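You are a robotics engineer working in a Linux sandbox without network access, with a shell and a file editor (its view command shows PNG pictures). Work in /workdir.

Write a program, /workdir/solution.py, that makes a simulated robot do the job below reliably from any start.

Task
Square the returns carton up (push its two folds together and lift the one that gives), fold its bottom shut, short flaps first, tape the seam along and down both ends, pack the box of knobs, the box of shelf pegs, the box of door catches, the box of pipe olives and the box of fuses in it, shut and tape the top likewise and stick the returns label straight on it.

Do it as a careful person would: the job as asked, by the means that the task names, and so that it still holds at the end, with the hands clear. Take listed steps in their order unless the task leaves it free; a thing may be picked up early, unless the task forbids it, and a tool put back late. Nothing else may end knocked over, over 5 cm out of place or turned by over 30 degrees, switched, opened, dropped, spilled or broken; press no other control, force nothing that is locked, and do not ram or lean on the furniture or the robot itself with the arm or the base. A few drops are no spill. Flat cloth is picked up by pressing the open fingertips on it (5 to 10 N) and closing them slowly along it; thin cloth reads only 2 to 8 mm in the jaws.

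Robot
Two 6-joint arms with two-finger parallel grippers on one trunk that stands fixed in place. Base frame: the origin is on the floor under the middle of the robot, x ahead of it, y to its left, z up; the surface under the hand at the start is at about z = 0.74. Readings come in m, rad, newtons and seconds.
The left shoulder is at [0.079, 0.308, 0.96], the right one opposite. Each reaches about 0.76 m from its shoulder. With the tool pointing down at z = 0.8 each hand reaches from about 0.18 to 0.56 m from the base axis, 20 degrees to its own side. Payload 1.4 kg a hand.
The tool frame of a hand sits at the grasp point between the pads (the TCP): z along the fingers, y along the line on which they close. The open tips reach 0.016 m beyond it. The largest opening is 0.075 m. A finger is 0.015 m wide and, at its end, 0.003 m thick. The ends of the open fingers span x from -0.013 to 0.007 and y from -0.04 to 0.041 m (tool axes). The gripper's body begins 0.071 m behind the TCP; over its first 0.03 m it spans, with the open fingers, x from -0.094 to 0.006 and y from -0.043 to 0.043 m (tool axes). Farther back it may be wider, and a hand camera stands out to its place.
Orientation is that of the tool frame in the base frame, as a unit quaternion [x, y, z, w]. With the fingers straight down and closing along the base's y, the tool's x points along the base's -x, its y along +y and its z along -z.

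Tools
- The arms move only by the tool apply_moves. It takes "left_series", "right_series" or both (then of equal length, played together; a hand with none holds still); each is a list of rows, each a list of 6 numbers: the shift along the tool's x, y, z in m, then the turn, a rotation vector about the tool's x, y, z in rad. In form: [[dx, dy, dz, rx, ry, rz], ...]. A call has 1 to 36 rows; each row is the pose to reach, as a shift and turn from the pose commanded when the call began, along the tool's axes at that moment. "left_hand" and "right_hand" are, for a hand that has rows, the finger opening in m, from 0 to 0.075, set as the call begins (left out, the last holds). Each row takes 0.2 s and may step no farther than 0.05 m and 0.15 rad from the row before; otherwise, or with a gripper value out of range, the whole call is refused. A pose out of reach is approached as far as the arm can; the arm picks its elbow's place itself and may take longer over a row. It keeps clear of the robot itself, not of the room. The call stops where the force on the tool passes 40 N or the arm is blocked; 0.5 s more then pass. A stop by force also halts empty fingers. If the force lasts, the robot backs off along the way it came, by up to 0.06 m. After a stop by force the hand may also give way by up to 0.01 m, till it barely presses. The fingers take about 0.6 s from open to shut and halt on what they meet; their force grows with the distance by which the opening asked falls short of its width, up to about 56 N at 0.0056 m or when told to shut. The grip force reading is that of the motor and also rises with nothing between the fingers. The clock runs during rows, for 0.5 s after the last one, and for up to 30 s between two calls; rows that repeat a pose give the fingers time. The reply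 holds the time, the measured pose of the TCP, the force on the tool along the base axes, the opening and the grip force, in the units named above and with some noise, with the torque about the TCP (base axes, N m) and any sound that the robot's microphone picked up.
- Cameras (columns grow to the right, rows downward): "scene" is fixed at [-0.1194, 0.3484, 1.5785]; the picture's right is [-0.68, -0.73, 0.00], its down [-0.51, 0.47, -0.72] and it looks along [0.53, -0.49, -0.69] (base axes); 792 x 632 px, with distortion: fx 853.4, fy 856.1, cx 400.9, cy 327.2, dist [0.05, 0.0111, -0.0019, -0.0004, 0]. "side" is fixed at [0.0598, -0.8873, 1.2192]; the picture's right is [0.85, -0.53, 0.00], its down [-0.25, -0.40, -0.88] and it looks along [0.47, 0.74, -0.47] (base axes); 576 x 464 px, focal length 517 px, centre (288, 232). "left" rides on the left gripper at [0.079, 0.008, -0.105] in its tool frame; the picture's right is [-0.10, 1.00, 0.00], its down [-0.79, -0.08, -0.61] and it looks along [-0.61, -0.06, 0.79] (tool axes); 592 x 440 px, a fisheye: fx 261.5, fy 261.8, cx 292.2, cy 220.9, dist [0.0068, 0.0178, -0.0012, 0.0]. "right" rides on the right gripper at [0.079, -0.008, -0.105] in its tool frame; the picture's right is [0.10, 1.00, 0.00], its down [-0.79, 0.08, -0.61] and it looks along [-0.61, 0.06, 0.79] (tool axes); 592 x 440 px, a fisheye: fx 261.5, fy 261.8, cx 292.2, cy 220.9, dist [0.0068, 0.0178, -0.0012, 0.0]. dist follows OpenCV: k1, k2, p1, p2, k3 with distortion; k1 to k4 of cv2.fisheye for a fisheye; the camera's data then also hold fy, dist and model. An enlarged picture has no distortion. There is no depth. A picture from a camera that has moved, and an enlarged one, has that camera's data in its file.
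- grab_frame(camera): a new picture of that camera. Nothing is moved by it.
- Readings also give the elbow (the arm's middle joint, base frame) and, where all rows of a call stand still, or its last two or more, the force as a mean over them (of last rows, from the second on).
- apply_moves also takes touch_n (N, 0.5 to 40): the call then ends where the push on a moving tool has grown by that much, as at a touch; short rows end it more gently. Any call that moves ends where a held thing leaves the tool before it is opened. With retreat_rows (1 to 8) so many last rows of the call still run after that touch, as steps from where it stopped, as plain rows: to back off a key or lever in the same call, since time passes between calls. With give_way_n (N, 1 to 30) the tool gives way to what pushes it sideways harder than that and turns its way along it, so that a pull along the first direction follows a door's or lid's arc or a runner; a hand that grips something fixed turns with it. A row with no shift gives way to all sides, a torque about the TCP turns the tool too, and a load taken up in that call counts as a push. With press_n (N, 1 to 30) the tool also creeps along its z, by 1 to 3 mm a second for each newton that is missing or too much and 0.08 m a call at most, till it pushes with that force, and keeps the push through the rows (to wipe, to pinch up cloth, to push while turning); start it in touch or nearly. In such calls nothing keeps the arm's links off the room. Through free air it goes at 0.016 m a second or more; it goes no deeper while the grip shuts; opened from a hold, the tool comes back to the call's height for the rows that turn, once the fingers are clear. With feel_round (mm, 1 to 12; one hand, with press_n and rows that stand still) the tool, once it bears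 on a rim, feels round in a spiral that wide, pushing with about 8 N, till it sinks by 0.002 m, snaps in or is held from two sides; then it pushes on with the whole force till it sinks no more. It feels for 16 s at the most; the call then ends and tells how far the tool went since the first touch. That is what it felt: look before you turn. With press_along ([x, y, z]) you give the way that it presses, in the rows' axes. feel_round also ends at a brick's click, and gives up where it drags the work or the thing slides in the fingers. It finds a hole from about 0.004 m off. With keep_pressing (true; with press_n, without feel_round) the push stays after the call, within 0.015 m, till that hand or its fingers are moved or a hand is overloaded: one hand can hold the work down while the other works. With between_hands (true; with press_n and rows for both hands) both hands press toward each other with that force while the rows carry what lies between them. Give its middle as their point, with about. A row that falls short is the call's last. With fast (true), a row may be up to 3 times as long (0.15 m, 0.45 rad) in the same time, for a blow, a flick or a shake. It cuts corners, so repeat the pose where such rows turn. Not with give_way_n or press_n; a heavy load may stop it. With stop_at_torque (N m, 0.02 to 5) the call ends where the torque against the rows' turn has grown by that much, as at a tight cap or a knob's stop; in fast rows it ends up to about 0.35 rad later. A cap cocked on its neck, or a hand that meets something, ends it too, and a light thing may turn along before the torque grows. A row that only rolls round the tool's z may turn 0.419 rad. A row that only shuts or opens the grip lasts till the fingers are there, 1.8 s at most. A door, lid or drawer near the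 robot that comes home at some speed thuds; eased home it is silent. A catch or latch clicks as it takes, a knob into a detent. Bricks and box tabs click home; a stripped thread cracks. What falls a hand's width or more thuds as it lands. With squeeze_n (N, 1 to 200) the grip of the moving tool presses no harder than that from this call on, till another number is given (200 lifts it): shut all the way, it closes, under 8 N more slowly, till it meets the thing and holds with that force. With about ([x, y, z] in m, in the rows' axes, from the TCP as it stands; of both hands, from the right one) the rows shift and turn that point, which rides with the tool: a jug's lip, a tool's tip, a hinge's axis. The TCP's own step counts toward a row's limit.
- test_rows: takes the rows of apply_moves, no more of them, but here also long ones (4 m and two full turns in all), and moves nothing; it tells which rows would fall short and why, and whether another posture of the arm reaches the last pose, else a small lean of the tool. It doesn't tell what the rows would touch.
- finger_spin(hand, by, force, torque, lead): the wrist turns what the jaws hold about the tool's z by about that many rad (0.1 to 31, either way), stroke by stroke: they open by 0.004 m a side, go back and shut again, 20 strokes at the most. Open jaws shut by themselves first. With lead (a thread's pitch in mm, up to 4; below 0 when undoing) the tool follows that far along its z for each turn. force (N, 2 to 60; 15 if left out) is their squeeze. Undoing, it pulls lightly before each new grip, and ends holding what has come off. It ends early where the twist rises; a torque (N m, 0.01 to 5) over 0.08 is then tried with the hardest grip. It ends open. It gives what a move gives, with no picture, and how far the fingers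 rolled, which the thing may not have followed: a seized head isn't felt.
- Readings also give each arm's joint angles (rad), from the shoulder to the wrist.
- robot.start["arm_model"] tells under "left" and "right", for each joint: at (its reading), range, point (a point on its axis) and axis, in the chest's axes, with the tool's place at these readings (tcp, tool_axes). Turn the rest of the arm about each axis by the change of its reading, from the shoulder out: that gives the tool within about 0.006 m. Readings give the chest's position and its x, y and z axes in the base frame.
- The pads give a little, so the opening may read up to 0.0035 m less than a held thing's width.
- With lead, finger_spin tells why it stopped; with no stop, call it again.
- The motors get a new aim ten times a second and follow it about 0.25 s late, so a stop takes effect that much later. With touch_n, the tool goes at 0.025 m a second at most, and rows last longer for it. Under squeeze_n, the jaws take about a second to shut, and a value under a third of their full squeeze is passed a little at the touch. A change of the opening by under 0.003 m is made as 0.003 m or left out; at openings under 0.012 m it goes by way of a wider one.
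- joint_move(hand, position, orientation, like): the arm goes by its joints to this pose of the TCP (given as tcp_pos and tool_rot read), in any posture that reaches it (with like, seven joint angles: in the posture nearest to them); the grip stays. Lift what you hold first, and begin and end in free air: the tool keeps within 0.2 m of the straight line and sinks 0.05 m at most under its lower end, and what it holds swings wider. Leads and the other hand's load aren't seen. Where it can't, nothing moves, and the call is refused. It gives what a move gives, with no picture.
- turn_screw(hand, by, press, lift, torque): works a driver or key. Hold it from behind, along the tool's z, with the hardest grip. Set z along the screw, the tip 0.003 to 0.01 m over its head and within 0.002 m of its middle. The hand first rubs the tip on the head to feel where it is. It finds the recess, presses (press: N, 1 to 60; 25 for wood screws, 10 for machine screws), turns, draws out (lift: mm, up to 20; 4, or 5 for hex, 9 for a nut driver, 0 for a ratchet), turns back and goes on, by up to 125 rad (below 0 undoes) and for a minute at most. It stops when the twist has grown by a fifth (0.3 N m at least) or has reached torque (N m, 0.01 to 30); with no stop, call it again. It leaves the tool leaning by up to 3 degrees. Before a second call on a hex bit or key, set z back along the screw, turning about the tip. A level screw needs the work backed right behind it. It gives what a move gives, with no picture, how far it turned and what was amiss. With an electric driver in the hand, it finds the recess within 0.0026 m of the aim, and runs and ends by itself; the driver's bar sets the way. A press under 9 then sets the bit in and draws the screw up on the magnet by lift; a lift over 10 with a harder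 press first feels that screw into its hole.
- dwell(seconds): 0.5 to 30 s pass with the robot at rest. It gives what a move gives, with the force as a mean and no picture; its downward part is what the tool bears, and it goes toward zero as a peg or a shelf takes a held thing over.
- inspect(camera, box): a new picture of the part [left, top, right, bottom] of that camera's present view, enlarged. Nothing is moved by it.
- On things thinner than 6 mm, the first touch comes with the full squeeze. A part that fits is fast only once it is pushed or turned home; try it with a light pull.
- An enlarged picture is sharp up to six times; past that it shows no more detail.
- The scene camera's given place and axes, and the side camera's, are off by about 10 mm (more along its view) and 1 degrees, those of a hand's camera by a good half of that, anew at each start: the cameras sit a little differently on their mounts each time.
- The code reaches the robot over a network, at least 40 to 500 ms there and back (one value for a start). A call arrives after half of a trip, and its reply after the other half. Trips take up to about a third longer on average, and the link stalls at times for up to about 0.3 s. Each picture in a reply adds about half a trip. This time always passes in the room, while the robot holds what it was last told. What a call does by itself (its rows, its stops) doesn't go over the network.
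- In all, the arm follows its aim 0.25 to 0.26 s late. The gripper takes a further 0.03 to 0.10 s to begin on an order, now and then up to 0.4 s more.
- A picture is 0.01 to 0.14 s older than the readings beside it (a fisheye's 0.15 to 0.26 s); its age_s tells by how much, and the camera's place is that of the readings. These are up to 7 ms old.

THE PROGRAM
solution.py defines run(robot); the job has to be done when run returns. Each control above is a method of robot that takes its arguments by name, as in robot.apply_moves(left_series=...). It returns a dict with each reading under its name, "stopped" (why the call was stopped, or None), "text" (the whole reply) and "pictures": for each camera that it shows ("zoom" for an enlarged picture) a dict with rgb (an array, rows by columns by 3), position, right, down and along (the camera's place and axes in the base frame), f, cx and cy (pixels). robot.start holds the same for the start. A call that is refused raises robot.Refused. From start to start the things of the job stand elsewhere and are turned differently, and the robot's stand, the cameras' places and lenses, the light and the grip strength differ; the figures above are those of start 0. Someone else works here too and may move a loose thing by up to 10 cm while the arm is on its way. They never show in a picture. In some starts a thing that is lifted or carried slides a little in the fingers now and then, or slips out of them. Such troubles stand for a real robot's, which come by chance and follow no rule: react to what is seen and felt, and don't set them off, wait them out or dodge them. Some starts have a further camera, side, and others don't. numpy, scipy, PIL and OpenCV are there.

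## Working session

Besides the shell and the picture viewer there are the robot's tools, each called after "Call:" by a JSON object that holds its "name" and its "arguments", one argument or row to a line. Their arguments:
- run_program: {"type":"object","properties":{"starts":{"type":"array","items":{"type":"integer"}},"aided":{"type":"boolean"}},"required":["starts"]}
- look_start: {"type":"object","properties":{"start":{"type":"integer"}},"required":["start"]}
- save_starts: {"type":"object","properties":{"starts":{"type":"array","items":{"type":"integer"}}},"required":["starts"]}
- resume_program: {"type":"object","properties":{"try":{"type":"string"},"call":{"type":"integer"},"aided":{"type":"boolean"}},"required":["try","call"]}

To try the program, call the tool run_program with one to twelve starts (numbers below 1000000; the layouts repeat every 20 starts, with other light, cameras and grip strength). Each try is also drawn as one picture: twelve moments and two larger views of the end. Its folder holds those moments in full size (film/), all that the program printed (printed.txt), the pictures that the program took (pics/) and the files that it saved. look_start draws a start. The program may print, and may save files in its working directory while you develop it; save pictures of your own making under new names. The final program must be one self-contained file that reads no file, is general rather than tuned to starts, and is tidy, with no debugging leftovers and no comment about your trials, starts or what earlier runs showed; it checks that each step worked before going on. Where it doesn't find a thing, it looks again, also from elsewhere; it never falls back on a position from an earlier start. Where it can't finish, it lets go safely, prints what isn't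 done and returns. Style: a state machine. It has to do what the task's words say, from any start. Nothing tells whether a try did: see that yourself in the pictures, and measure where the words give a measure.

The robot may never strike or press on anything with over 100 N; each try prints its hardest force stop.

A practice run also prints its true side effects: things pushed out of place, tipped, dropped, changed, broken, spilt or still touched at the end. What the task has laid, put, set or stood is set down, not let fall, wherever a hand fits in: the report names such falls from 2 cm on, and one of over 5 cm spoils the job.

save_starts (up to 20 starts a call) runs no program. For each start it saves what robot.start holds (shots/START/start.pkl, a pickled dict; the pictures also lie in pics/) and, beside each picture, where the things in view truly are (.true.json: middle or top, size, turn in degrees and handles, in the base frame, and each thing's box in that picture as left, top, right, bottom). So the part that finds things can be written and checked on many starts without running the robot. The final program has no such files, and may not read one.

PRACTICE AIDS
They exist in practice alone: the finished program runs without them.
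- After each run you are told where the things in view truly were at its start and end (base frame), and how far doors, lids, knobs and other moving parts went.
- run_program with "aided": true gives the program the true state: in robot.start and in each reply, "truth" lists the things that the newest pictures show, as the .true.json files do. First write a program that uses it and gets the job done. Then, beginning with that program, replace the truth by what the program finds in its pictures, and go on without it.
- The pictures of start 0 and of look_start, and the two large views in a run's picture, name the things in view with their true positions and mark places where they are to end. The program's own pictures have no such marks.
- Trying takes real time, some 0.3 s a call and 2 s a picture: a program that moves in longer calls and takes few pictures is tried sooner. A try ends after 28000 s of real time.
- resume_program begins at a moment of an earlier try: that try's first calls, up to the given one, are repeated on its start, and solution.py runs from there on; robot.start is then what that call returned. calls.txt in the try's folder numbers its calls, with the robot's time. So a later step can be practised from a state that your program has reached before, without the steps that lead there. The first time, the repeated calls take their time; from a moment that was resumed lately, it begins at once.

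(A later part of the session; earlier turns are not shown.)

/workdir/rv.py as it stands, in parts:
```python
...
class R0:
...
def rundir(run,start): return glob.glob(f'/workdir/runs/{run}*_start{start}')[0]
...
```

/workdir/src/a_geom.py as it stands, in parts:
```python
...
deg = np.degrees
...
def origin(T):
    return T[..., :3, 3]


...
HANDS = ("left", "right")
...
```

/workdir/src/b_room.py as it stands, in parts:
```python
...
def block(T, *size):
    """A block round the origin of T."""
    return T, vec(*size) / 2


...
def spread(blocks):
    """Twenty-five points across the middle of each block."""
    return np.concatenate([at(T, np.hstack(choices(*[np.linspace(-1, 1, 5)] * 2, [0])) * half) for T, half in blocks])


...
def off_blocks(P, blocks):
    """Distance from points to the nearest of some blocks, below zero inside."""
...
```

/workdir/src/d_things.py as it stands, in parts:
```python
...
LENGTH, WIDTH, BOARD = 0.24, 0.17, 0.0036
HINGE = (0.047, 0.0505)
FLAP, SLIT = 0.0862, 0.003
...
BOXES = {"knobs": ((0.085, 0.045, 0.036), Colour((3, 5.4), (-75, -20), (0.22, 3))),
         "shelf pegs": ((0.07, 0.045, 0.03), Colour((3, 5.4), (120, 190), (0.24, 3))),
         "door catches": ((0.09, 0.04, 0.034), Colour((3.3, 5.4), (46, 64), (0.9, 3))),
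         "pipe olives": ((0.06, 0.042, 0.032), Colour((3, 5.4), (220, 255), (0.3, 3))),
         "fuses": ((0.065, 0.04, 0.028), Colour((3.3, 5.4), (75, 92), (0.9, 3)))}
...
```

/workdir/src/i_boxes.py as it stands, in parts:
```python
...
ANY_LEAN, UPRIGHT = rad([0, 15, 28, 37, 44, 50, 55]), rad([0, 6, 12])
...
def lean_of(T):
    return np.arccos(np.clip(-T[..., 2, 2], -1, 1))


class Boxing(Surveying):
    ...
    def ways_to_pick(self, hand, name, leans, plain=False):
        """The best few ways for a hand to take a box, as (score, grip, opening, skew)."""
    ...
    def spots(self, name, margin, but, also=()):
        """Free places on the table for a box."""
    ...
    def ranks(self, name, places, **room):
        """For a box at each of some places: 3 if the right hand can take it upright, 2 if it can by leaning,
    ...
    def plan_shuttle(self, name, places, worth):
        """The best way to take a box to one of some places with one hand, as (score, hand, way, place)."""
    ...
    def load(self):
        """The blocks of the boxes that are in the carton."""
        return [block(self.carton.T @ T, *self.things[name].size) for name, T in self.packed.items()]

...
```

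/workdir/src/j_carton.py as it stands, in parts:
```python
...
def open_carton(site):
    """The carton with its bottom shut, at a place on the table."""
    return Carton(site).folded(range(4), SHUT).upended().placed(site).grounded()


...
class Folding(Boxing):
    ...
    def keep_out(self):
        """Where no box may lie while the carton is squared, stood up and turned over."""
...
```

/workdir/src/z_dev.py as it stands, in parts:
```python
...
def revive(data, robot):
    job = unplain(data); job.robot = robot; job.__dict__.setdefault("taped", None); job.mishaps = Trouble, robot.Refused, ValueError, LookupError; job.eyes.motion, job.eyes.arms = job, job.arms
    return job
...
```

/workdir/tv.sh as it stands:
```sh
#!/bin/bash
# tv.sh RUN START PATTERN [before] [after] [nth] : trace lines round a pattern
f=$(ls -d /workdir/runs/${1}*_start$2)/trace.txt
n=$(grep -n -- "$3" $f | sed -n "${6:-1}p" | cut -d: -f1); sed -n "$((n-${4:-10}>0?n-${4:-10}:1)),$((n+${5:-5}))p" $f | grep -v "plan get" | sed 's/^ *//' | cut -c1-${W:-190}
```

```bash
cd /workdir && S='s/share \([0-9.]*\).* p \[\(.*\)\] wall.*yaw \(.*\) up/\1 [\2] yaw \3/'; W=210 ./tv.sh 068 228 "=== SQUARE" 3 75 | sed "$S"
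```

```text
[86] t=124.1 l p=[309,41,766] e=[-1,1,-1] a=0 F=[0,0,1] w=68
[87] t=125.8 l p=[310,42,837] e=[0,2,-3] a=1 F=[0,0,-1] w=68
see confirm pipe olives [89] sc+le share 0.95 m 1.01 n 60 0.92/1.00 p [0.311 0.04  0.755] yaw 89.9 TRUE [0.31, 0.041, 0.756] -90.0 0
=== SQUARE call 89 t=125.8 real 416
plan square the carton: 0.0200 (96 of 288)
squaring 0.1 [0.014] [15] [0.5] [0.25] [0.] 0.011 0.026
[91] t=131.9 l p=[527,-5,811] e=[4,-1,3] a=1 F=[-2,2,0] w=0 r p=[533,-454,811] e=[1,0,3] a=0 F=[1,0,1] w=0
see watch [94] sc+le+ri 0.95 [ 0.532 -0.231  0.746] yaw -89.6 0.00 corner 2 flaps [0, 0, -1, -1] TRUE [0.531, -0.146, 0.742] yaw -89.0 tilt 0 b
[95] t=134.9 l p=[523,-5,765] e=[0,0,3] a=0 F=[2,-1,1] w=0 r p=[532,-452,766] e=[0,2,2] a=0 F=[0,0,1] w=0
[96] t=136.1 l p=[523,-4,762] e=[0,1,-1] a=0 F=[0,1,1] w=0 r p=[531,-454,762] e=[0,0,-1] a=0 F=[0,0,1] w=0
[97] t=137.0 l p=[523,-7,754] e=[0,2,-1] a=0 F=[-4,2,1] w=0 r p=[530,-452,756] e=[-1,-2,0] a=0 F=[-1,0,1] w=0
[98] t=138.7 l p=[523,-10,754] e=[0,8,-4] a=1 F=[-3,6,6] w=0 r p=[532,-438,755] e=[1,3,-3] a=1 F=[0,-4,3] w=0
[99] t=141.8 l p=[523,-11,754] e=[0,7,-4] a=2 F=[-2,12,15] w=0 r p=[526,-424,771] e=[-7,13,-13] a=4 F=[-1,-12,-1] w=0
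[100] t=144.6 l p=[523,-10,754] e=[0,8,-3] a=2 F=[1,9,12] w=0 r p=[525,-414,810] e=[-8,10,-12] a=4 F=[-1,-10,1] w=0
[101] t=146.7 l p=[523,-7,753] e=[0,9,-4] a=2 F=[0,7,6] w=0 r p=[531,-394,846] e=[-3,6,-10] a=2 F=[3,-6,1] w=0
span 0.4238 0.3954
[102] t=151.0 l p=[543,-62,756] e=[19,50,-14] a=12 F=[-10,16,7] w=0 r p=[535,-353,916] e=[0,-17,13] a=4 F=[4,-3,10] w=0
[103] t=154.4 l p=[542,39,887] e=[-1,1,-9] a=1 F=[0,0,-1] w=0
[104] t=159.2 r p=[528,-310,905] e=[-7,-55,49] a=12 F=[-4,-10,14] w=0
[105] t=165.1 r p=[535,-394,903] e=[0,-1,-6] a=1 F=[4,1,1] w=0
[106] t=166.5 r p=[536,-425,954] e=[0,-2,-5] a=0 F=[-2,0,-1] w=0
[108] t=169.9 l p=[425,29,983] e=[0,0,-3] a=0 F=[1,0,0] w=0 r p=[471,-320,986] e=[-1,0,-2] a=1 F=[3,-1,0] w=0
see watch [111] sc+le+ri 0.21 [ 0.541 -0.241  0.828] yaw -95.2 -0.00 corner 86 flaps [1, 0, 0, 1] TRUE [0.556, -0.117, 0.742] yaw -97.0 tilt 0 
see seek [112] sc+le+ri 0.97 [ 0.546 -0.195  0.773] yaw -97.3 0.00 corner 22 flaps [3, -1, -2, -1] TRUE [0.556, -0.117, 0.742] yaw -97.0 tilt 0
!!! TROUBLE SQUARE the carton isn't square
[113] t=175.8 l p=[424,30,981] e=[-1,1,-2] a=0 F=[1,0,0] w=0 r p=[470,-320,985] e=[-1,0,0] a=0 F=[-3,1,-1] w=0
[114] t=177.1 l p=[424,30,981] e=[-1,1,-2] a=0 F=[1,0,0] w=0
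=== SQUARE call 114 t=177.1 real 564
[116] t=181.4 l p=[317,-32,966] e=[0,2,-3] a=1 F=[0,0,-1] w=0 r p=[377,-334,1035] e=[-1,2,0] a=1 F=[2,-1,1] w=0
see watch [119] sc+le+ri 0.96 [ 0.546 -0.195  0.774] yaw -97.3 0.00 corner 22 flaps [2, -1, -2, 0] TRUE [0.556, -0.117, 0.742] yaw -97.0 tilt 0
=== CLEAR call 119 t=181.4 real 578
site [ 0.425 -0.15   0.74 ] -50.0 0.0
site [ 0.46  -0.155  0.74 ] -52.0 0.0
=== SQUARE call 119 t=181.4 real 579
plan square the carton: -0.0049 (0 of 288)
!!! TROUBLE SQUARE the arms can't square the carton
[120] t=185.5 l p=[316,-31,965] e=[-1,1,-1] a=0 F=[0,-1,0] w=0 r p=[376,-334,1034] e=[-1,0,0] a=0 F=[2,0,1] w=0
[121] t=186.9 l p=[316,-31,965] e=[-1,1,-1] a=0 F=[0,-1,0] w=0
=== SQUARE call 121 t=186.9 real 587
[123] t=189.0 l p=[299,-41,953] e=[-1,1,-1] a=0 F=[0,0,1] w=0 r p=[445,-371,940] e=[2,1,3] a=1 F=[0,1,0] w=0
see watch [126] sc+le+ri 0.96 [ 0.546 -0.196  0.774] yaw -97.5 0.00 corner 22 flaps [1, -1, 0, -1] TRUE [0.556, -0.117, 0.742] yaw -97.0 tilt 0
=== CLEAR call 126 t=189.0 real 597
site [ 0.425 -0.15   0.74 ] -50.0 0.0
site [ 0.46  -0.155  0.74 ] -52.0 0.0
=== SQUARE call 126 t=189.0 real 598
plan square the carton: -0.0043 (0 of 288)
!!! TROUBLE SQUARE the arms can't square the carton
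[127] t=192.5 l p=[298,-41,951] e=[-1,0,-1] a=0 F=[1,-1,0] w=0 r p=[446,-371,940] e=[1,0,0] a=0 F=[0,0,-1] w=0
[128] t=193.9 l p=[298,-41,951] e=[-1,0,-1] a=0 F=[0,1,2] w=0
=== SQUARE call 128 t=193.9 real 605
[130] t=196.4 l p=[366,32,953] e=[-2,0,-1] a=0 F=[2,-2,0] w=0 r p=[347,-392,968] e=[-1,1,-1] a=1 F=[1,-1,0] w=0
see watch [133] sc+le+ri 0.95 [ 0.547 -0.196  0.774] yaw -97.4 0.00 corner 22 flaps [1, -1, 0, -2] TRUE [0.556, -0.117, 0.742] yaw -97.0 tilt 0
=== CLEAR call 133 t=196.4 real 617
site [ 0.425 -0.15   0.74 ] -50.0 0.0
site [ 0.46  -0.155  0.74 ] -52.0 0.0
=== SQUARE call 133 t=196.4 real 618
plan square the carton: -0.0021 (0 of 288)
!!! TROUBLE SQUARE the arms can't square the carton
[134] t=200.0 l p=[365,33,952] e=[-1,1,-1] a=0 F=[0,0,0] w=0 r p=[346,-391,968] e=[-1,1,0] a=0 F=[1,-1,0] w=0
[135] t=201.4 l p=[365,33,952] e=[-1,1,-1] a=0 F=[1,0,0] w=0
=== SQUARE call 135 t=201.4 real 625
[137] t=202.9 l p=[366,34,951] e=[-2,1,-2] a=0 F=[-2,0,0] w=0 r p=[346,-391,967] e=[-3,2,-1] a=1 F=[0,2,-2] w=0
see watch [140] sc+le+ri 0.94 [ 0.547 -0.196  0.774] yaw -97.4 0.00 corner 21 flaps [1, -1, 0, -2] TRUE [0.556, -0.117, 0.742] yaw -97.0 tilt 0
=== CLEAR call 140 t=202.9 real 634
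site [ 0.425 -0.15   0.74 ] -50.0 0.0
site [ 0.46  -0.155  0.74 ] -52.0 0.0
=== SQUARE call 140 t=202.9 real 635
plan square the carton: -0.0018 (0 of 288)
!!! TROUBLE SQUARE the arms can't square the carton
[141] t=206.4 l p=[365,34,951] e=[0,1,-1] a=0 F=[1,-1,0] w=0 r p=[345,-390,968] e=[-1,1,0] a=0 F=[2,-2,1] w=0
[142] t=207.8 l p=[365,34,951] e=[0,1,-1] a=0 F=[0,-1,0] w=0
[144] t=213.1 l p=[270,500,998] e=[0,0,-2] a=1 F=[-2,-1,-2] w=0 r p=[270,-499,1001] e=[0,1,1] a=0 F=[1,0,-1] w=0
```

View /workdir/runs/068_start228/film.png

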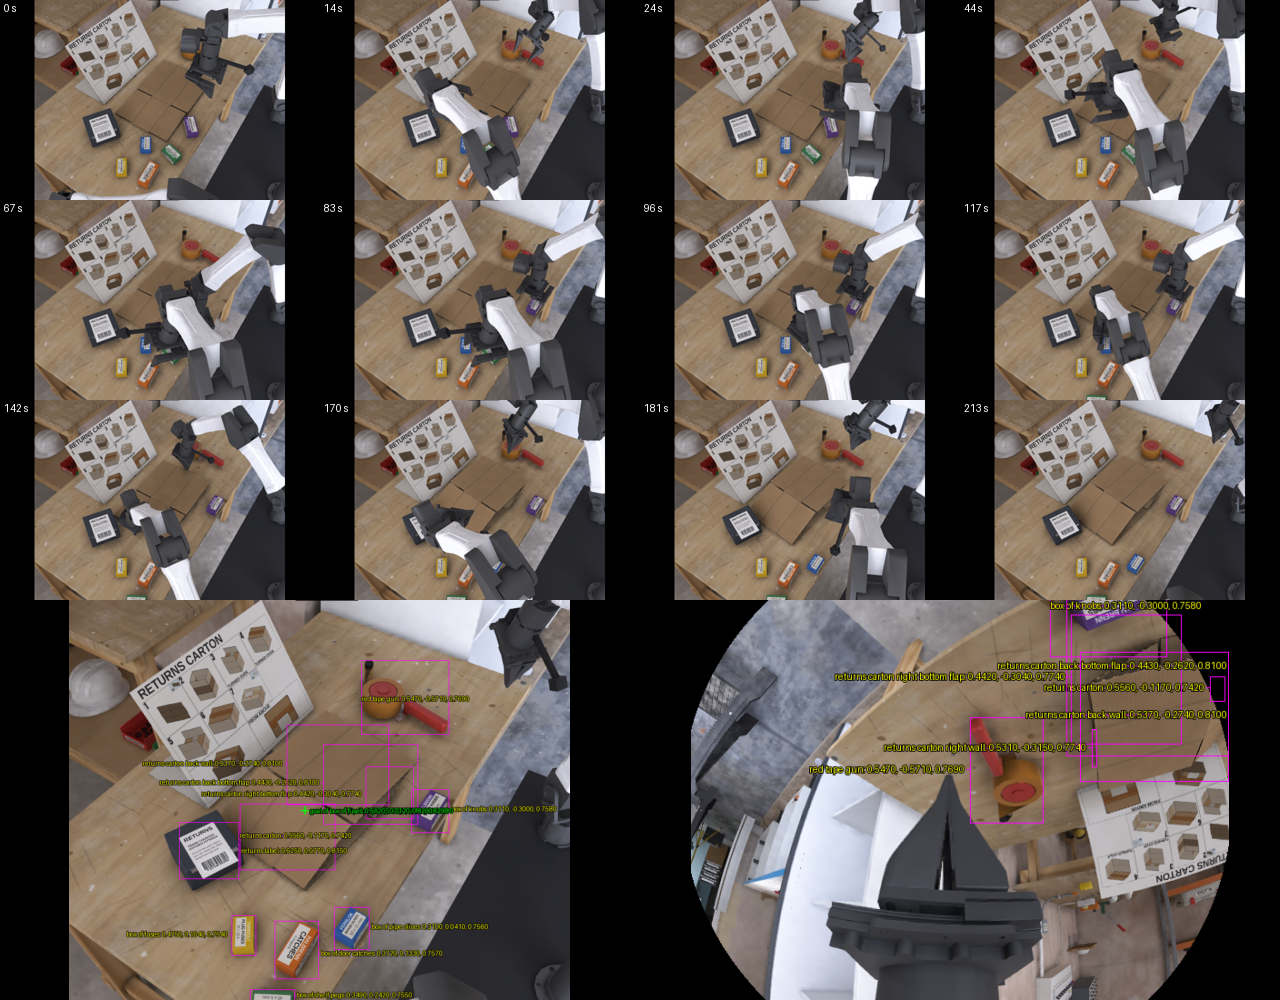

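```bash
cd /workdir && cat rv.py | head -60; grep -n "def rate" -A42 src/c_motion.py
```

```text
"""review helpers: from rv import *; job,views,fit=see('051',5,'0036')"""
import sys,os,glob,pickle
sys.path.insert(0,'/workdir')
exec(''.join(open(f).read() for f in sorted(glob.glob('/workdir/src/*.py'))))
def note(*a): print(*a)
class R0:
    Refused=Exception
def rundir(run,start): return glob.glob(f'/workdir/runs/{run}*_start{start}')[0]
def see(run,start,call,k=0):
    f=sorted(glob.glob(f'{rundir(run,start)}/see/{int(call):04d}_*.pkl'))[k]
    d=pickle.load(open(f,'rb'));job=revive(d['job'],R0());views=unplain(d['views'])
    for v,im in zip(views,d['images']):
        v.rgb=cv2.imdecode(im,1);v.tone=np.log(cv2.GaussianBlur(v.rgb.astype(np.float32),(0,0),0.7)+8)@TONES
        R=pickle.load(open('/workdir/tmp/tones.pkl','rb'))
        v.tone-=v.cast if hasattr(v,'cast') else (R[start,v.camera]['kraft']-KRAFT_TONE)*(0,1,1) if (start,v.camera) in R else 0
    return job,views,unplain(d['fit'])
def cp(run,start,call): return revive(pickle.load(open(glob.glob(f'{rundir(run,start)}/cp_{int(call):04d}_*')[0],'rb'))['job'],R0())
def tile(ims,cols,w=520,out='/workdir/tmp/a.png'):
    ims=[cv2.resize(i,(w,int(w*ims[0].shape[0]/ims[0].shape[1])),interpolation=cv2.INTER_AREA if i.shape[1]>w else cv2.INTER_CUBIC) for i in ims]
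    ims+=[0*ims[0]]*(-len(ims)%cols)
    cv2.imwrite(out,np.vstack([np.hstack(ims[i:i+cols]) for i in range(0,len(ims),cols)])[:,:,::-1])
def mark(im,uv,c=(0,255,0),s=1,o=(0,0),r=2):
    for p in np.reshape(uv,(-1,2)): cv2.circle(im,tuple((((p-o+0.5)*s-0.5)*16).astype(int).tolist()),int(16*r),c,-1,cv2.LINE_AA,4)
def pic(run,start,call):
    d=rundir(run,start);calls=[int(l.split()[0]) for l in open(d+'/calls.txt') if 'grab_frame' in l or 'inspect' in l]
    fs=sorted(glob.glob(d+'/pics/*.png'),key=lambda f:int(os.path.basename(f).split('_')[0]))[-len(calls):]
    return cv2.imread(fs[calls.index(call)])[:,:,::-1].copy()
118:    def rate(self, hand, poses, width=0.0, but=(), solid=(), held=NO_BALLS, wrench=None, **exempt):
119-        """How well an arm can take each row of poses: about its least gap, in m, or below zero.
120-        A stretched elbow rates low, since the force readings run wild there."""
121-        arm = self.arms[hand]
122-        Q, spare = arm.linkage.inverse(poses)
123-        if wrench is not None:
124-            loaded = arm.bearing(poses, wrench)[1]
125-            spare = np.minimum(spare, 0.05 + np.minimum(loaded - JOINT_LOW, JOINT_HIGH - loaded).min(-1))
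126-        spare = np.atleast_1d(spare.min(-1))
127-        score, reached = spare - 1, spare > 0.04
128-        if reached.any():
129-            Q = Q.reshape(-1, *Q.shape[-2:])[reached]
130-            gaps = gaps_of(arm.linkage.balls(Q, width, held), [*self.blocks(but), *solid], **exempt)
131-            gaps = np.minimum(gaps, 0.0025 + 0.07 * np.maximum(Q[..., 2] - STRETCHED, 0))
132-            score[reached] = np.minimum(gaps.min(-1), 0.08 * spare[reached])
133-        return score
134-
135-    def move(self, paths, speed=0.1, turn=0.7, grip=None, hold=0, brief=False, **options):
136-        """Takes each hand of paths through its poses, all in step, and sets the grips that are named."""
137-        paths = {hand: path if isinstance(path, Path) else Path(path) for hand, path in paths.items()}
138-        count = max([len(path.poses) for path in paths.values()] + [1])
139-        ways, lengths = {}, np.zeros(count)
140-        for hand in {*paths, *(grip or ())}:
141-            arm = self.arms[hand]
142-            poses, wrench = arm.goal[None], arm.wrench[None]
143-            if hand in paths:
144-                poses, wrench = np.concatenate([poses, paths[hand].poses]), np.vstack([wrench, paths[hand].wrench])
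145-            index = np.minimum(np.arange(count + 1), len(poses) - 1)
146-            ways[hand] = poses[index], wrench[index]
147-            told = arm.linkage.forward(arm.bearing(*ways[hand])[1])
148-            distance, angle = gap(told[:-1], told[1:])
149-            lengths = np.max([lengths, distance / (speed * ROW_TIME), angle / (turn * ROW_TIME)], 0)
150-        marks = np.concatenate([[0], np.cumsum(lengths + 1e-6)])
151-        stops = [0] + [marks[i + 1] for i in range(count) if i == count - 1 or lengths[i:i + 2].max() > 1]
152-        rows = np.concatenate([np.linspace(a, b, math.ceil(b - a) + 1)[1:] for a, b in zip(stops, stops[1:])])
153-        place = np.interp(np.pad(rows, (0, hold), "edge"), marks, np.arange(count + 1))
154-        i = np.minimum(place.astype(int), count - 1)
155-        s = place - i
156-        self.send({hand: self.arms[hand].commands(between(poses[i], poses[i + 1], s),
157-                                                  wrench[i] + times(s, wrench[i + 1] - wrench[i]), brief)
158-                   for hand, (poses, wrench) in ways.items()}, grip, **options)
159-
160-    def send(self, postures, grip=None, tested=False, **options):
```

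```bash
cd /workdir && for r in runs/06[2-8]_start*; do s=${r##*start}; echo "$r L$((s%20)) $(grep -m1 '^  squaring' $r/trace.txt | cut -c1-70) | $(grep -A1 -m1 '^  span' $r/trace.txt | tail -1 | sed 's/.*l p=\[[^]]*\] \(e=[^ ]* a=[0-9]*\).*r p=\[[^]]*\] \(e=[^ ]* a=[0-9]*\).*/\1 \2/' | cut -c1-60)"; done 2>/dev/null | grep squaring | sort -k2,2V | awk '{$1=substr($1,6)}1'
```

```text
062_start100 L0 squaring 0.02 [15] [0.1] [0.1] [0.] 0.045 0.024 | e=[-4,29,-13] a=6 e=[-1,-16,20] a=5
063_start160 L0 squaring 0.02 [15] [0.1] [0.1] [0.] 0.038 0.023 | e=[-8,25,-20] a=7 e=[1,-11,20] a=4
065_start200 L0 squaring 0.02 [15] [0.1] [0.1] [0.] 0.036 0.024 | e=[-6,31,-20] a=7 e=[1,-11,19] a=4
062_start121 L1 squaring 0.02 [23] [0.5] [0.55] [0.] 0.026 0.023 | e=[-1,24,-17] a=6 e=[4,-13,18] a=4
063_start141 L1 squaring 0.02 [23] [0.5] [0.55] [-0.025] 0.02 0.025 | e=[-2,30,-19] a=7 e=[0,-34,19] a=3
065_start181 L1 squaring 0.02 [23] [0.5] [0.55] [-0.025] 0.016 0.025 | e=[2,21,-15] a=5 e=[6,-5,15] a=3
065_start202 L2 squaring 0.02 [15] [0.1] [0.4] [0.] 0.041 -0.004 | e=[-13,20,-21] a=7 e=[4,-18,20] a=5
062_start103 L3 squaring 0.02 [15] [0.1] [0.1] [0.] 0.018 0.025 | e=[-10,28,-14] a=7 e=[3,-14,19] a=5
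068_start223 L3 squaring 0.02 [0.014] [15] [0.1] [0.1] [0.] 0.022 0.025 | e=[-14,24,-19] a=7 e=[2,-13,18] a=5
062_start124 L4 squaring 0.02 [15] [0.1] [0.1] [0.] 0.029 0.026 | e=[-8,29,-18] a=7 e=[2,-12,17] a=4
068_start224 L4 squaring 0.02 [0.014] [15] [0.1] [0.1] [0.] 0.028 0.026 | e=[-9,32,-19] a=9 e=[1,-13,17] a=4
062_start125 L5 squaring 0.02 [15] [0.1] [0.1] [0.] 0.017 0.032 | e=[-3,29,-12] a=6 e=[-3,-12,19] a=4
063_start165 L5 squaring 0.02 [15] [0.1] [0.1] [0.] 0.021 0.032 | e=[1,28,-17] a=6 e=[-2,-9,17] a=3
068_start245 L5 squaring 0.02 [0.014] [15] [0.1] [0.1] [0.] 0.017 0.032 | e=[-7,24,-20] a=6 e=[-3,-8,17] a=3
062_start106 L6 squaring 0.02 [15] [0.1] [0.4] [0.] 0.045 0.016 | e=[-10,22,-14] a=5 e=[8,-11,18] a=3
063_start146 L6 squaring 0.02 [15] [0.1] [0.55] [0.] 0.052 0.026 | e=[-11,22,-20] a=6 e=[7,-13,20] a=5
065_start206 L6 squaring 0.02 [15] [0.1] [0.55] [0.] 0.052 0.026 | e=[-9,22,-21] a=6 e=[8,-11,19] a=4
068_start226 L6 squaring 0.02 [0.014] [15] [0.1] [0.55] [0.] 0.052 0.026 | e=[-12,22,-20] a=6 e=[4,-11,19] a=4
065_start187 L7 squaring 0.02 [15] [0.1] [0.25] [0.] 0.025 0.026 | e=[-14,28,-19] a=8 e=[2,-14,18] a=4
068_start247 L7 squaring 0.02 [0.014] [15] [0.1] [0.25] [0.] 0.024 0.025 | e=[-17,23,-20] a=7 e=[3,-17,22] a=5
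062_start128 L8 squaring 0.1 [15] [0.5] [0.1] [-0.025] 0.02 0.012 | e=[0,64,-12] a=8 e=[0,-9,17] a=1
068_start228 L8 squaring 0.1 [0.014] [15] [0.5] [0.25] [0.] 0.011 0.026 | e=[19,50,-14] a=12 e=[0,-17,13] a=4
063_start169 L9 squaring 0.04 [15] [0.1] [0.25] [0.] 0.031 0.024 | e=[-2,29,-22] a=7 e=[1,-14,23] a=4
065_start189 L9 squaring 0.04 [15] [0.1] [0.25] [0.] 0.03 0.024 | e=[3,28,-20] a=6 e=[0,-8,20] a=3
063_start150 L10 squaring 0.02 [15] [0.1] [0.1] [0.] 0.019 0.021 | e=[-5,26,-20] a=7 e=[-1,-10,21] a=4
068_start250 L10 squaring 0.02 [0.014] [15] [0.1] [0.1] [0.] 0.021 0.021 | e=[-3,26,-20] a=7 e=[-1,-10,19] a=3
062_start131 L11 squaring 0.04 [15] [0.1] [0.1] [0.] 0.042 0.03 | e=[-13,25,-15] a=7 e=[3,-7,16] a=3
068_start231 L11 squaring 0.04 [0.014] [15] [0.1] [0.1] [0.] 0.046 0.03 | e=[-17,24,-21] a=7 e=[5,-9,21] a=4
062_start112 L12 squaring 0.02 [15] [0.5] [0.1] [-0.025] 0.027 0.034 | e=[3,26,-12] a=5 e=[-2,-9,17] a=4
063_start152 L12 squaring 0.02 [23] [0.5] [0.1] [0.] 0.014 0.016 | e=[4,27,-20] a=6 e=[-5,-7,18] a=3
065_start212 L12 squaring 0.02 [15] [0.5] [0.1] [-0.025] 0.013 0.033 | e=[4,28,-18] a=6 e=[-4,-8,13] a=3
062_start113 L13 squaring 0.02 [15] [0.1] [0.1] [0.] 0.015 0.049 | e=[-10,25,-14] a=6 e=[2,-12,18] a=5
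065_start193 L13 squaring 0.02 [15] [0.1] [0.1] [0.] 0.021 0.049 | e=[-11,31,-19] a=8 e=[2,-12,19] a=5
068_start233 L13 squaring 0.02 [0.014] [15] [0.1] [0.1] [0.] 0.021 0.049 | e=[-11,28,-21] a=8 e=[3,-14,19] a=4
062_start134 L14 squaring 0.02 [15] [0.5] [0.25] [0.] 0.021 0.021 | e=[1,27,-16] a=5 e=[-2,-6,18] a=3
063_start155 L15 squaring 0.02 [15] [0.1] [0.1] [0.] 0.052 0.031 | e=[-6,27,-20] a=7 e=[-1,-13,17] a=4
065_start195 L15 squaring 0.02 [15] [0.1] [0.1] [0.] 0.046 0.031 | e=[-9,28,-19] a=7 e=[-2,-12,17] a=4
063_start176 L16 squaring 0.02 [15] [0.5] [0.25] [-0.025] 0.03 0.015 | e=[4,24,-18] a=6 e=[-5,-6,19] a=2
065_start216 L16 squaring 0.02 [15] [0.5] [0.25] [-0.025] 0.032 0.016 | e=[3,25,-20] a=5 e=[0,-4,15] a=2
063_start157 L17 squaring 0.08 [15] [0.5] [0.1] [0.] 0.023 0.02 | e=[18,31,-17] a=6 e=[-4,-12,16] a=3
065_start197 L17 squaring 0.02 [15] [0.5] [0.25] [0.] 0.024 0.016 | e=[9,29,-19] a=6 e=[-8,-12,17] a=5
068_start237 L17 squaring 0.08 [0.014] [15] [0.5] [0.1] [0.] 0.023 0.02 | e=[22,35,-19] a=7 e=[-5,-12,16] a=4
063_start178 L18 squaring 0.06 [15] [0.3] [0.1] [0.] 0.012 0.013 | e=[8,32,-18] a=6 e=[1,-12,16] a=3
068_start238 L18 squaring 0.06 [0.014] [15] [0.5] [0.1] [0.] 0.04 0.016 | e=[3,28,-19] a=6 e=[1,-6,15] a=2
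063_start179 L19 squaring 0.02 [15] [0.5] [0.4] [-0.025] 0.013 0.019 | e=[6,29,-19] a=6 e=[-9,-20,24] a=6
065_start219 L19 squaring 0.02 [15] [0.5] [0.4] [-0.025] 0.016 0.016 | e=[4,15,-13] a=4 e=[-1,-2,16] a=2
```

```bash
cd /workdir && cat src/i_boxes.py
```

```text
# ----------------------------------------------------------------------------
# The small boxes: out of the way first, into the carton later.
# ----------------------------------------------------------------------------
ANY_LEAN, UPRIGHT = rad([0, 15, 28, 37, 44, 50, 55]), rad([0, 6, 12])
BITE = 0.018

# Three boxes go side by side and two on top of them, all in the middle of the carton, where the short
# flaps don't reach. For each: its place across the carton, the box under it, and the hand's lean off the wall.
STOWAGE = {"knobs": (0.051, None, rad(12)), "shelf pegs": (-0.003, None, 0.0), "door catches": (-0.054, None, rad(-13)),
           "pipe olives": (0.044, "knobs", rad(7)), "fuses": (-0.046, "door catches", rad(-8))}


def box_grips(box, leans, lengthwise=False, skews=(0,), stretch=(0,)):
    """Tool poses in a box's frame, the skews that they are taken with, and the opening for them.
    A stretched grip takes the box nearer to its top and to the end that faces the hand."""
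    yaw, lean, roll, skew, stretch = choices(vec(0, math.pi) + lengthwise * SHUT, leans, (0, math.pi), skews, stretch)
    keep = (((lean > 0) | (roll == 0)) & ((lean > 0.7) | (stretch == 0)))[:, 0]
    corner = (box.size[int(lengthwise)] * np.cos(skew) - box.size[1 - lengthwise] * np.abs(np.sin(skew))) / 2
    back = np.minimum(stretch, 1) * (corner - 0.011) + 0.015 * np.maximum(stretch - 1, 0)
    p = times(box.size[2] / 2 - BITE + 0.006 * np.minimum(stretch, 1) + TIP[2] * np.cos(lean), Z) - times(back, heading(yaw))
    return pose(p, aimed(yaw, lean, roll))[keep], skew[keep], min(OPEN, box.size[1 - lengthwise] + 0.026)


def lean_of(T):
    return np.arccos(np.clip(-T[..., 2, 2], -1, 1))


class Boxing(Surveying):
    def rate_grips(self, hand, name, poses, opening, but=(), solid=()):
        """How well a hand can come down on a box in each of some poses."""
        return self.rate(hand, chained(hovering(poses, 0.06), poses), opening, ("table", name, *but),
                         [*solid, *self.load()], touched=self.room["table"])

    def ways_to_pick(self, hand, name, leans, plain=False):
        """The best few ways for a hand to take a box, as (score, grip, opening, skew)."""
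        box, ways = self.things[name], []
        for lengthwise in (False, True)[:1 if plain or box.size[0] > 0.066 else 2]:
            grips, skews, opening = box_grips(box, leans, lengthwise, rad([0, -12, 12] + [-24, 24] * (not lengthwise)),
                                              np.linspace(0, 2, 5))
            room = self.rate_grips(hand, name, box.T @ pose(R=rot(Z, skews)) @ grips, opening)
            cost = lean_of(grips) + 3 * np.abs(skews) + 3 * lengthwise + 60 * norm(origin(grips)[..., :2])
            score = np.minimum(room, 0.012) - 0.003 * cost[:, 0] + self.whim(len(room))
            ways += [(score[k], grips[k, 0], opening, skews[k, 0]) for k in np.flatnonzero(room > 0.001)]
        return sorted(ways, key=lambda way: -way[0])

    def out_of_reach(self, name):
        return not any(self.ways_to_pick(hand, name, ANY_LEAN) for hand in HANDS)

    def reach_of(self, hand, name, places, leans, **room):
        """How well a hand could take a box from each of some places."""
        grips, _, opening = box_grips(self.things[name], leans)
        poses = (places[:, None, None] @ grips).reshape(-1, 1, 4, 4)
        return self.rate_grips(hand, name, poses, opening, **room).reshape(len(places), len(grips)).max(1)

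    def spots(self, name, margin, but, also=()):
        """Free places on the table for a box."""
        box, ((front, _), (right, left)) = self.things[name], self.table
        x, y, yaw = choices(np.arange(front + 0.03, 0.7, 0.02), np.arange(max(right, -0.6), left, 0.02), rad(np.arange(0, 180, 30)))
        places = lying(x, y, origin(box.T)[2], yaw)[:, 0]
        gun = [(T, half + 0.04) for T, half in self.room[GUN]]
        places = places[self.room_at(box, places, but, [*also, *gun]) > margin]
        return np.random.default_rng(0).permutation(places)[:900]

    def ranks(self, name, places, **room):
        """For a box at each of some places: 3 if the right hand can take it upright, 2 if it can by leaning,
        1 if only the left hand can, else 0."""
        ranks = np.zeros(len(places))
        for rank, hand, leans in ((3, "right", UPRIGHT[:2]), (2, "right", ANY_LEAN[1:]), (1, "left", ANY_LEAN)):
            left = np.flatnonzero(ranks == 0)
            ranks[left[self.reach_of(hand, name, places[left], leans, **room) > 0.006]] = rank
        return ranks

    def plan_shuttle(self, name, places, worth):
        """The best way to take a box to one of some places with one hand, as (score, hand, way, place)."""
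        places, worth = places[worth > 0], worth[worth > 0] - 0.01 * gap(places[worth > 0], self.things[name].T)[0]
        places, worth = np.concatenate([places, places @ pose(R=rot(Z, math.pi))]), np.tile(worth, 2)
        plans = [(-1, None, None, None)]
        for hand in HANDS * bool(len(places)):
            for way in self.ways_to_pick(hand, name, ANY_LEAN)[:8]:
                room = self.rate_grips(hand, name, (places @ way[1])[:, None], way[2])
                score = np.where(room > 0.003, 3 * way[0] + np.minimum(room, 0.015) + worth + 0.2, -1)
                plans.append((score.max(), hand, way, places[np.argmax(score)]))
        return max(plans, key=lambda plan: plan[0])

    def shuttle(self, name, plan):
        _, hand, (_, grip, opening, skew), place = plan
        note(f"  shuttle {name} by {hand} lean {deg(lean_of(grip)):.0f} skew {deg(skew):.0f} to", origin(place).round(3), deg(yaw_of(axis(place, 0))).round())  # DEV
        self.pick(hand, name, grip, opening, skew)
        self.put(hand, place, opening)

    def sweep(self, name):
        """Pushes a box that neither hand can take toward one of the shoulders, with the flat of the closed fingers."""
        box, plans = self.things[name], []
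        turn, lean, side, far = (v[:, 0] for v in choices(rad(np.arange(-30, 31, 10)), rad([45, 52, 59, 65]), (1, -1), (0.03, 0.06, 0.09)))
        for hand in HANDS:
            yaw = yaw_of(origin(box.T) - SHOULDER[hand]) + turn
            push = times(side, heading(yaw + SHUT))
            places = shifted(box.T @ pose(R=rot(Z, wrap(yaw - yaw_of(axis(box.T, 0)), SHUT))), times(far, push))
            R, ahead = axes(aimed(yaw, lean)[..., 2], x=push), 0.012 * heading(yaw) + (0.013 - box.size[2] / 2) * Z
            start, end = (tip_at(origin(T) + ahead - times(np.abs(along(inv(T), push)) @ box.size / 2 + off, push), R)
                          for T, off in ((box.T, 0.02), (places, 0.007)))
            poses = np.stack([raised(start, 0.055), start, end, raised(shifted(end, -0.015 * push), 0.055)], 1)
            room = self.rate(hand, poses, but=("table", name), touched=self.room["table"])
            free = (self.room_at(box, places, [name]) > 0.015) & (self.room_at(box, between(box.T, places, 0.5), [name]) > 0.008)
            near = np.min([norm(origin(places) - shoulder) for shoulder in SHOULDER.values()], 0)
            score = np.where(free & (room > 0.002), 1 - near + 3 * np.minimum(room, 0.008) + self.whim(len(room)), -1)
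            plans.append((score.max(), hand, poses[np.argmax(score)], places[np.argmax(score)]))
        _, hand, poses, place = plans[best(np.array([plan[0] for plan in plans]), f"reach the {name}")]
        note("  sweep", name, hand, origin(box.T).round(3), origin(place).round(3), axis(poses[0], 2).round(2))  # DEV
        self.approach(hand, poses, 0)
        if not self.confirm(name, hand):
            raise Moved(f"the {name} isn't where it was thought to be")
        poses = shifted(poses, origin(self.things[name].T) - origin(box.T))
        self.move({hand: poses[:2]}, speed=0.07)
        self.settle(hand)
        self.move({hand: poses[2]}, speed=0.04, hold=1)
        self.move({hand: poses[3]}, hold=1)
        self.enter(name, box.placed(place))
        self.confirm(name, hand)

    def loose_boxes(self):
        return [name for name in BOXES if name in self.room]

    def make_room(self, zone, opened, but=()):
        """Moves the boxes out of some blocks, to where they can be taken while the open carton stands as given."""
        def in_the_way(name):
            later = self.ranks(name, self.things[name].T[None], but=["carton", *BOXES], solid=solid)
            return off_blocks(spread(self.room[name]), zone).min() < 0.004 or not later[0]

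        solid, stuck = [block(opened.T, LENGTH + 0.04, WIDTH + 0.04, 2 * (HINGE[1] + FLAP))], []
        for _ in range(3 * len(BOXES)):
            waiting = [name for name in self.loose_boxes() if name not in but and in_the_way(name)]
            if not waiting:
                return
            for margin, name in [(margin, name) for margin in (0.028, 0.016) for name in waiting]:
                places = self.spots(name, margin, [name], zone)
                ranks = self.ranks(name, places, but=["carton"], solid=solid)
                plan = self.plan_shuttle(name, places, 0.01 * ranks)
                if plan[0] > 0:
                    self.shuttle(name, plan)
                    break
            else:
                far = [name for name in stuck if name in waiting and self.out_of_reach(name)]
                if far:
                    self.sweep(far[0])
                stuck, zone = waiting, zone + [block(self.things[name].T, 0.28, 0.28, 0.2) for name in waiting]
        raise Trouble(f"there is no way to move the {waiting[0]} aside")

    def slot(self, name):
        """Where a box is to lie, in the carton's frame, with room for a finger between it and its neighbour."""
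        (across, under, _), size = STOWAGE[name], self.things[name].size
        beside = [origin(T)[1] - (self.things[other].size[1] + size[1]) / 2 - 0.009
                  for other, T in self.packed.items() if not under and STOWAGE[other][0] > across]
        floor = BOARD / 2 - HINGE[0] + (self.things[under].size[2] if under else 0)
        return pose((0, max(min([across, *beside]), across - 0.005), floor + size[2] / 2))

    def load(self):
        """The blocks of the boxes that are in the carton."""
        return [block(self.carton.T @ T, *self.things[name].size) for name, T in self.packed.items()]

    def lowering(self, name, grip):
        """Rows of tool poses from over the flaps down to a box's place, and how awkward each row is."""
        size, slot = self.things[name].size, self.slot(name)
        across, lean = origin(slot)[1], STOWAGE[name][2]
        half, pitch, outward = choices((0, math.pi), rad(np.linspace(-12, 12, 7)), rad([0, 8, 15]))
        sink = vec(0, 0.27, 0.55, 0.8, 1)
        lift = (size[1] * abs(math.sin(lean)) + size[0] * np.abs(np.sin(pitch))) / 2
        top = HINGE[1] + FLAP + size[2] / 2 + 0.022
        p = vec(0, np.interp(sink, (0, 0.55, 1), (0.3, 0.6, 1)) * across, top + sink * (origin(slot)[2] + lift - top))
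        leans = lean * np.interp(sink, (0, 0.55, 1), (0, 0.45, 1)) + outward * np.interp(sink, (0, 0.55), (1, 0))
        return self.carton.T @ pose(p, rot(X, leans) @ rot(Y, pitch) @ rot(Z, half)) @ grip, (np.abs(pitch) + 0.2 * outward)[:, 0]

    def plan_packing(self, name, ways):
        """The best of some ways to take a box such that the right hand can set it in the carton, or None."""
        plans = []
        for way in ways[:16]:
            poses, awkward = self.lowering(name, way[1])
            room = self.rate("right", poses, self.things[name].size[1], gripped=self.carton.blocks(), but=["carton"])
            score = np.where(room > -0.008, way[0] + np.minimum(room, 0.005) - 0.03 * awkward + 0.1, -1)
            plans.append((score.max(), way, int(np.argmax(score)), room[np.argmax(score)]))
        plan = max(plans, key=lambda plan: plan[0], default=(-1,))
        note("  packing", name, round(plan[0], 4), plan[2:])  # DEV
        return plan[1:3] if plan[0] > 0 else None

    def relay(self, name):
        """Brings a box to where the right hand can take it upright, or at least take it at all."""
        places = self.spots(name, 0.025, [name], [(T, half + 0.02) for T, half in self.room["carton"]])
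        ranks = self.ranks(name, places)
        near = norm(origin(places) - SHOULDER["right"])
        within_reach = bool(self.ways_to_pick("right", name, ANY_LEAN))
        plan = self.plan_shuttle(name, places, (ranks > 1 + within_reach) * (0.03 * ranks - 0.05 * np.abs(near - 0.46)))
        if plan[0] > 0:
            self.shuttle(name, plan)
        else:
            self.make_room([block(self.things[name].T, 0.28, 0.28, 0.2)], self.carton, [name])
            if self.out_of_reach(name):
                self.sweep(name)

    def pack(self, name):
        """Sets one box in its place in the carton."""
        for relays in range(4):
            plan = self.plan_packing(name, self.ways_to_pick("right", name, UPRIGHT, plain=True))
            lies = inv(self.carton.T) @ self.things[name].T
            if self.over_carton(name) and (plan is None or gap(lies, self.slot(name))[0] < 0.015):
                del self.room[name]
                self.packed[name] = lies
                return
            if plan is not None:
                break
            if relays == 3:
                raise Trouble(f"the right hand can't pack the {name}")
            self.relay(name)
        (_, grip, opening, skew), k = plan
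        self.pick("right", name, grip, opening, skew)
        self.approach("right", self.lowering(name, grip)[0][k], margin=0.018)
        self.confirm_carton()
        self.check_hold("right")
        poses, width = self.lowering(name, grip)[0][k], self.things[name].size[1]
        self.move({"right": chained(poses[:-1], between(poses[-2], poses[-1], 0.35))})
        self.settle("right")
        self.move({"right": raised(poses[-1], -0.003)}, speed=0.04, hold=1)
        short = origin(self.arms["right"].now)[2] - origin(poses[-1])[2]
        note(f"  {name} short by {short:.4f}")  # DEV
        if short > 0.016:
            self.move({"right": poses[::-1]})
            raise Trouble(f"the {name} has met something in the carton")
        self.release("right", self.carton.T @ self.slot(name), width + 0.007)
        del self.room[name]
        self.packed[name] = self.slot(name)
        self.move({"right": chained(backed(poses[-1], 0.025), poses[-3::-1])})
        self.check_packed(name)

    def look_inside(self, box):
        """A view of the place in the carton where a box should lie, and what may hide it there."""
        self.face("right", corners(box.blocks())[1::2], Z, 0.97)
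        return [self.eyes.take("right")], [*self.carton.blocks(), *self.load()]

    def check_packed(self, name):
        """Sees how a box has come to lie in the carton."""
        box = self.things[name].placed(self.carton.T @ self.packed.pop(name))
        views, hiding = self.look_inside(box)
        fit = self.eyes.refine(box, views, doubt(0.005, 0.08, 0.003, 0.03), hiding, starts=(16, 1))
        self.show(f"packed {name}", views, fit)  # DEV
        self.packed[name] = inv(self.carton.T) @ (fit.thing.T if fit.share > 0.4 else box.T)
        if fit.share < 0.15:
            self.find(name)

    def over_carton(self, name, margin=0.0):
        x, y, _ = at(inv(self.carton.T), origin(self.things[name].T))
        return max(abs(x) - LENGTH / 2, abs(y) - WIDTH / 2) < margin

    def find(self, name):
        """A box that isn't seen, and was last over the open carton, has gone into it."""
        try:
            super().find(name)
            self.packed.pop(name, None)
        except Trouble:
            if name not in BOXES or self.state is not State.PACK or not self.over_carton(name, 0.03):
                raise
            del self.room[name]
            self.packed.setdefault(name, self.slot(name))
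```

```bash
cd /workdir && W=170 ./tv.sh 068 254 "=== CLEAR" 9 14; W=170 ./tv.sh 068 254 "TROUBLE" 12 2; grep -E "sweep|relay|plan" runs/062_start134/trace.txt | head -14 | cut -c1-150
```

```text
see locate tape gun [38] sc+le+ri+le+ri+le+ri+le+ri+le+ri+le+ri+le+ri+sc+si share 0.89 m 0.89 n 201 0.93/0.93/0.80 p [ 0.552 -0.67   0.769] yaw 10.3 TRUE [0.549, -0.666, 
see locate label [38] sc+le+ri+le+ri+le+ri+le+ri+le+ri+le+ri+le+ri+sc+si share 0.97 m 0.97 n 36 0.97 p [0.628 0.056 0.816] yaw -0.0 TRUE [0.63, 0.055, 0.815] -90.0 0
see locate knobs [38] sc+le+ri+le+ri+le+ri+le+ri+le+ri+le+ri+le+ri+sc+si share 0.98 m 1.03 n 84 1.00/0.93/1.00 p [ 0.39  -0.063  0.759] yaw 101.9 TRUE [0.392, -0.064, 0.7
see locate shelf pegs [38] sc+le+ri+le+ri+le+ri+le+ri+le+ri+le+ri+le+ri+sc+si share 0.88 m 0.96 n 74 1.00/0.96/0.67 p [0.478 0.031 0.754] yaw 84.2 TRUE [0.48, 0.031, 0.75
see locate door catches [38] sc+le+ri+le+ri+le+ri+le+ri+le+ri+le+ri+le+ri+sc+si share 0.59 m 0.76 n 76 0.57/0.46/0.80 p [0.405 0.148 0.756] yaw 51.7 TRUE [0.405, 0.15, 0.
see locate pipe olives [38] sc+le+ri+le+ri+le+ri+le+ri+le+ri+le+ri+le+ri+sc+si share 0.83 m 0.93 n 72 1.00/0.88/0.65 p [0.541 0.146 0.757] yaw 27.3 TRUE [0.543, 0.146, 0.
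see locate fuses [38] sc+le+ri+le+ri+le+ri+le+ri+le+ri+le+ri+le+ri+sc+si share 0.44 m 0.66 n 66 0.50/0.45/0.36 p [ 0.72  -0.115  0.753] yaw 73.8 TRUE [0.723, -0.115, 0.75
[40] t=65.2 r p=[574,-163,963] e=[-2,-1,-4] a=0 F=[2,0,1] w=75
see find fuses [43] sc+si+ri share 0.45 m 0.67 n 44 0.41/0.50 p [ 0.713 -0.115  0.754] yaw 82.5 TRUE [0.723, -0.115, 0.754] 86.0 0
=== CLEAR call 43 t=65.2 real 259
site [ 0.445 -0.13   0.74 ] -50.0 0.023
site [ 0.46  -0.155  0.74 ] -52.0 0.0
shuttle knobs by left lean 28 skew 0 to [0.62  0.2   0.758] 120.0
[45] t=73.6 l p=[387,-45,841] e=[1,1,1] a=0 F=[-2,3,0] w=71
see confirm knobs [48] sc+si+le share 1.00 m 1.05 n 46 1.00 p [ 0.39  -0.066  0.757] yaw 101.8 TRUE [0.392, -0.064, 0.758] 102.0 0
[49] t=76.2 l p=[388,-56,812] e=[0,1,1] a=0 F=[-2,4,0] w=71
[50] t=77.6 l p=[390,-65,772] e=[0,1,0] a=1 F=[-4,2,0] w=71
[51] t=80.8 l p=[392,-68,773] e=[2,-2,1] a=0 F=[0,2,1] w=44/12
[52] t=82.2 l p=[387,-54,817] e=[-1,1,-4] a=0 F=[2,-2,-2] w=44/12
[54] t=85.4 l p=[614,213,823] e=[0,3,2] a=0 q=0.75/0.74 F=[0,-1,-1] w=44/13
[55] t=86.8 l p=[618,201,783] e=[-2,1,3] a=0 q=0.76/0.76 F=[0,1,0] w=44/13
[56] t=88.0 l p=[619,200,772] e=[-1,0,3] a=0 q=0.79/0.78 F=[1,-1,0] w=44/12
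[57] t=89.4 l p=[620,200,769] e=[0,0,0] a=0 q=0.79/0.79 F=[2,0,0] w=71
[58] t=91.3 l p=[611,215,836] e=[-1,0,-4] a=1 q=0.71/0.72 F=[-2,0,-1] w=71
[68] t=102.4 l p=[475,31,803] e=[-2,2,-5] a=0 F=[0,0,0] w=71
[69] t=103.6 l p=[475,30,807] e=[-1,1,-1] a=1 F=[-1,1,-1] w=71
[70] t=105.0 l p=[474,30,766] e=[-2,1,-2] a=0 F=[0,0,1] w=71
[71] t=106.2 l p=[476,30,766] e=[-1,0,-2] a=0 F=[-3,3,1] w=71
[72] t=109.5 l p=[477,30,767] e=[0,0,-1] a=0 F=[-1,1,1] w=44/12
[73] t=110.9 l p=[476,31,811] e=[-1,2,-7] a=1 F=[2,-1,-2] w=44/13
[75] t=113.9 l p=[500,221,822] e=[0,1,4] a=0 F=[0,0,0] w=44/12
[76] t=115.3 l p=[500,220,777] e=[0,0,1] a=0 F=[0,-1,0] w=44/12
[77] t=116.5 l p=[500,221,766] e=[0,1,1] a=0 F=[0,-1,1] w=44/13
[78] t=117.9 l p=[498,221,762] e=[-2,1,-3] a=0 F=[-1,0,1] w=71
[79] t=119.7 l p=[498,221,834] e=[-2,1,-4] a=1 F=[0,0,0] w=71
see confirm shelf pegs [82] sc+si+le share 0.93 m 1.00 n 40 0.93 p [0.498 0.221 0.753] yaw 30.3 TRUE [0.5, 0.22, 0.755] -150.0 0
!!! TROUBLE CLEAR there is no way to move the fuses aside
[83] t=125.7 l p=[498,221,835] e=[0,0,1] a=0 F=[1,-1,1] w=71 r p=[572,-163,957] e=[-2,0,-4] a=0 F=[-2,0,-1] w=75
[84] t=127.2 l p=[498,221,835] e=[0,0,1] a=0 F=[1,0,0] w=71 r p=[572,-163,957] e=[-1,0,-4] a=0 F=[-1,1,1] w=75
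  plan square the carton: 0.0190 (48 of 144)
  plan stand the carton up: 0.0255 (9 of 12)
  plan fold a flap: 0.0162 (1 of 1)
  plan fold a flap: 0.0203 (1 of 1)
  plan push two flaps in: 0.0082 (1 of 1)
  plan push two flaps in: 0.0136 (1 of 1)
  plan fold a flap: 0.0152 (1 of 1)
  plan fold a flap: 0.0152 (1 of 1)
  plan push two flaps in: 0.0278 (1 of 1)
  plan shift the gun: 0.9813 (8 of 9)
  plan tape the carton where it stands: 0.0153 (1 of 1)
  plan lay the gun down: 1.0103 (62 of 62)
  plan turn the carton over: 0.0155 (1 of 1)
  plan fold a flap: 0.0192 (1 of 1)
```

```bash
cd /workdir && ls runs/068_start254/cp_* && cat > tmp/t1.py <<'EOF'
from rv import *
job=revive(pickle.load(open(sorted(glob.glob(rundir('068',254)+'/cp_*CLEAR*'))[1],'rb'))['job'],R0())
n='fuses'
print(origin(job.things[n].T),job.table)
zone=job.keep_out();opened=open_carton(job.top_site)
solid=[block(opened.T, LENGTH + 0.04, WIDTH + 0.04, 2 * (HINGE[1] + FLAP))]
print('zone gap',off_blocks(spread(job.room[n]),zone).min(),'later',job.ranks(n,job.things[n].T[None],but=['carton',*BOXES],solid=solid))
for h in HANDS:
    w=job.ways_to_pick(h,n,ANY_LEAN);print(h,len(w),[(round(x[0],4),round(deg(lean_of(x[1]))),round(deg(x[3])),origin(x[1]).round(3).tolist()) for x in w[:8]])
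for m in (0.028,0.016,0.008):
    P=job.spots(n,m,[n],zone);r=job.ranks(n,P,but=['carton'],solid=solid);print(m,len(P),np.bincount(r.astype(int)))
    print(job.plan_shuttle(n,P,0.01*r)[0])
EOF
./py tmp/t1.py
```

```text
runs/068_start254/cp_0000_SURVEY.pkl
runs/068_start254/cp_0043_CLEAR.pkl
runs/068_start254/cp_0084_CLEAR.pkl
runs/068_start254/cp_0090_CLEAR.pkl
runs/068_start254/cp_0092_CLEAR.pkl
runs/068_start254/cp_0098_CLEAR.pkl
runs/068_start254/cp_0100_CLEAR.pkl
runs/068_start254/cp_0106_CLEAR.pkl
runs/068_start254/cp_0108_CLEAR.pkl
runs/068_start254/cp_0114_CLEAR.pkl
[ 0.71346108 -0.11495583  0.754     ] ((np.float64(0.3300000000000002), 0.9), (np.float64(-0.9150000000000291), np.float64(0.2649999999999708)))
zone gap 0.04333198962395036 later [0.]
left 0 []
right 4 [(np.float64(-0.0082), 50, 0, [0.0, 0.024, 0.012]), (np.float64(-0.0108), 50, 12, [0.0, 0.017, 0.012]), (np.float64(-0.0113), 50, 12, [0.0, 0.009, 0.012]), (np.float64(-0.0115), 50, 0, [0.0, 0.016, 0.012])]
0.028 2 [2]
-1
0.016 28 [27  0  1]
-1
0.008 83 [72  5  4  2]
0.21482308977029865
```

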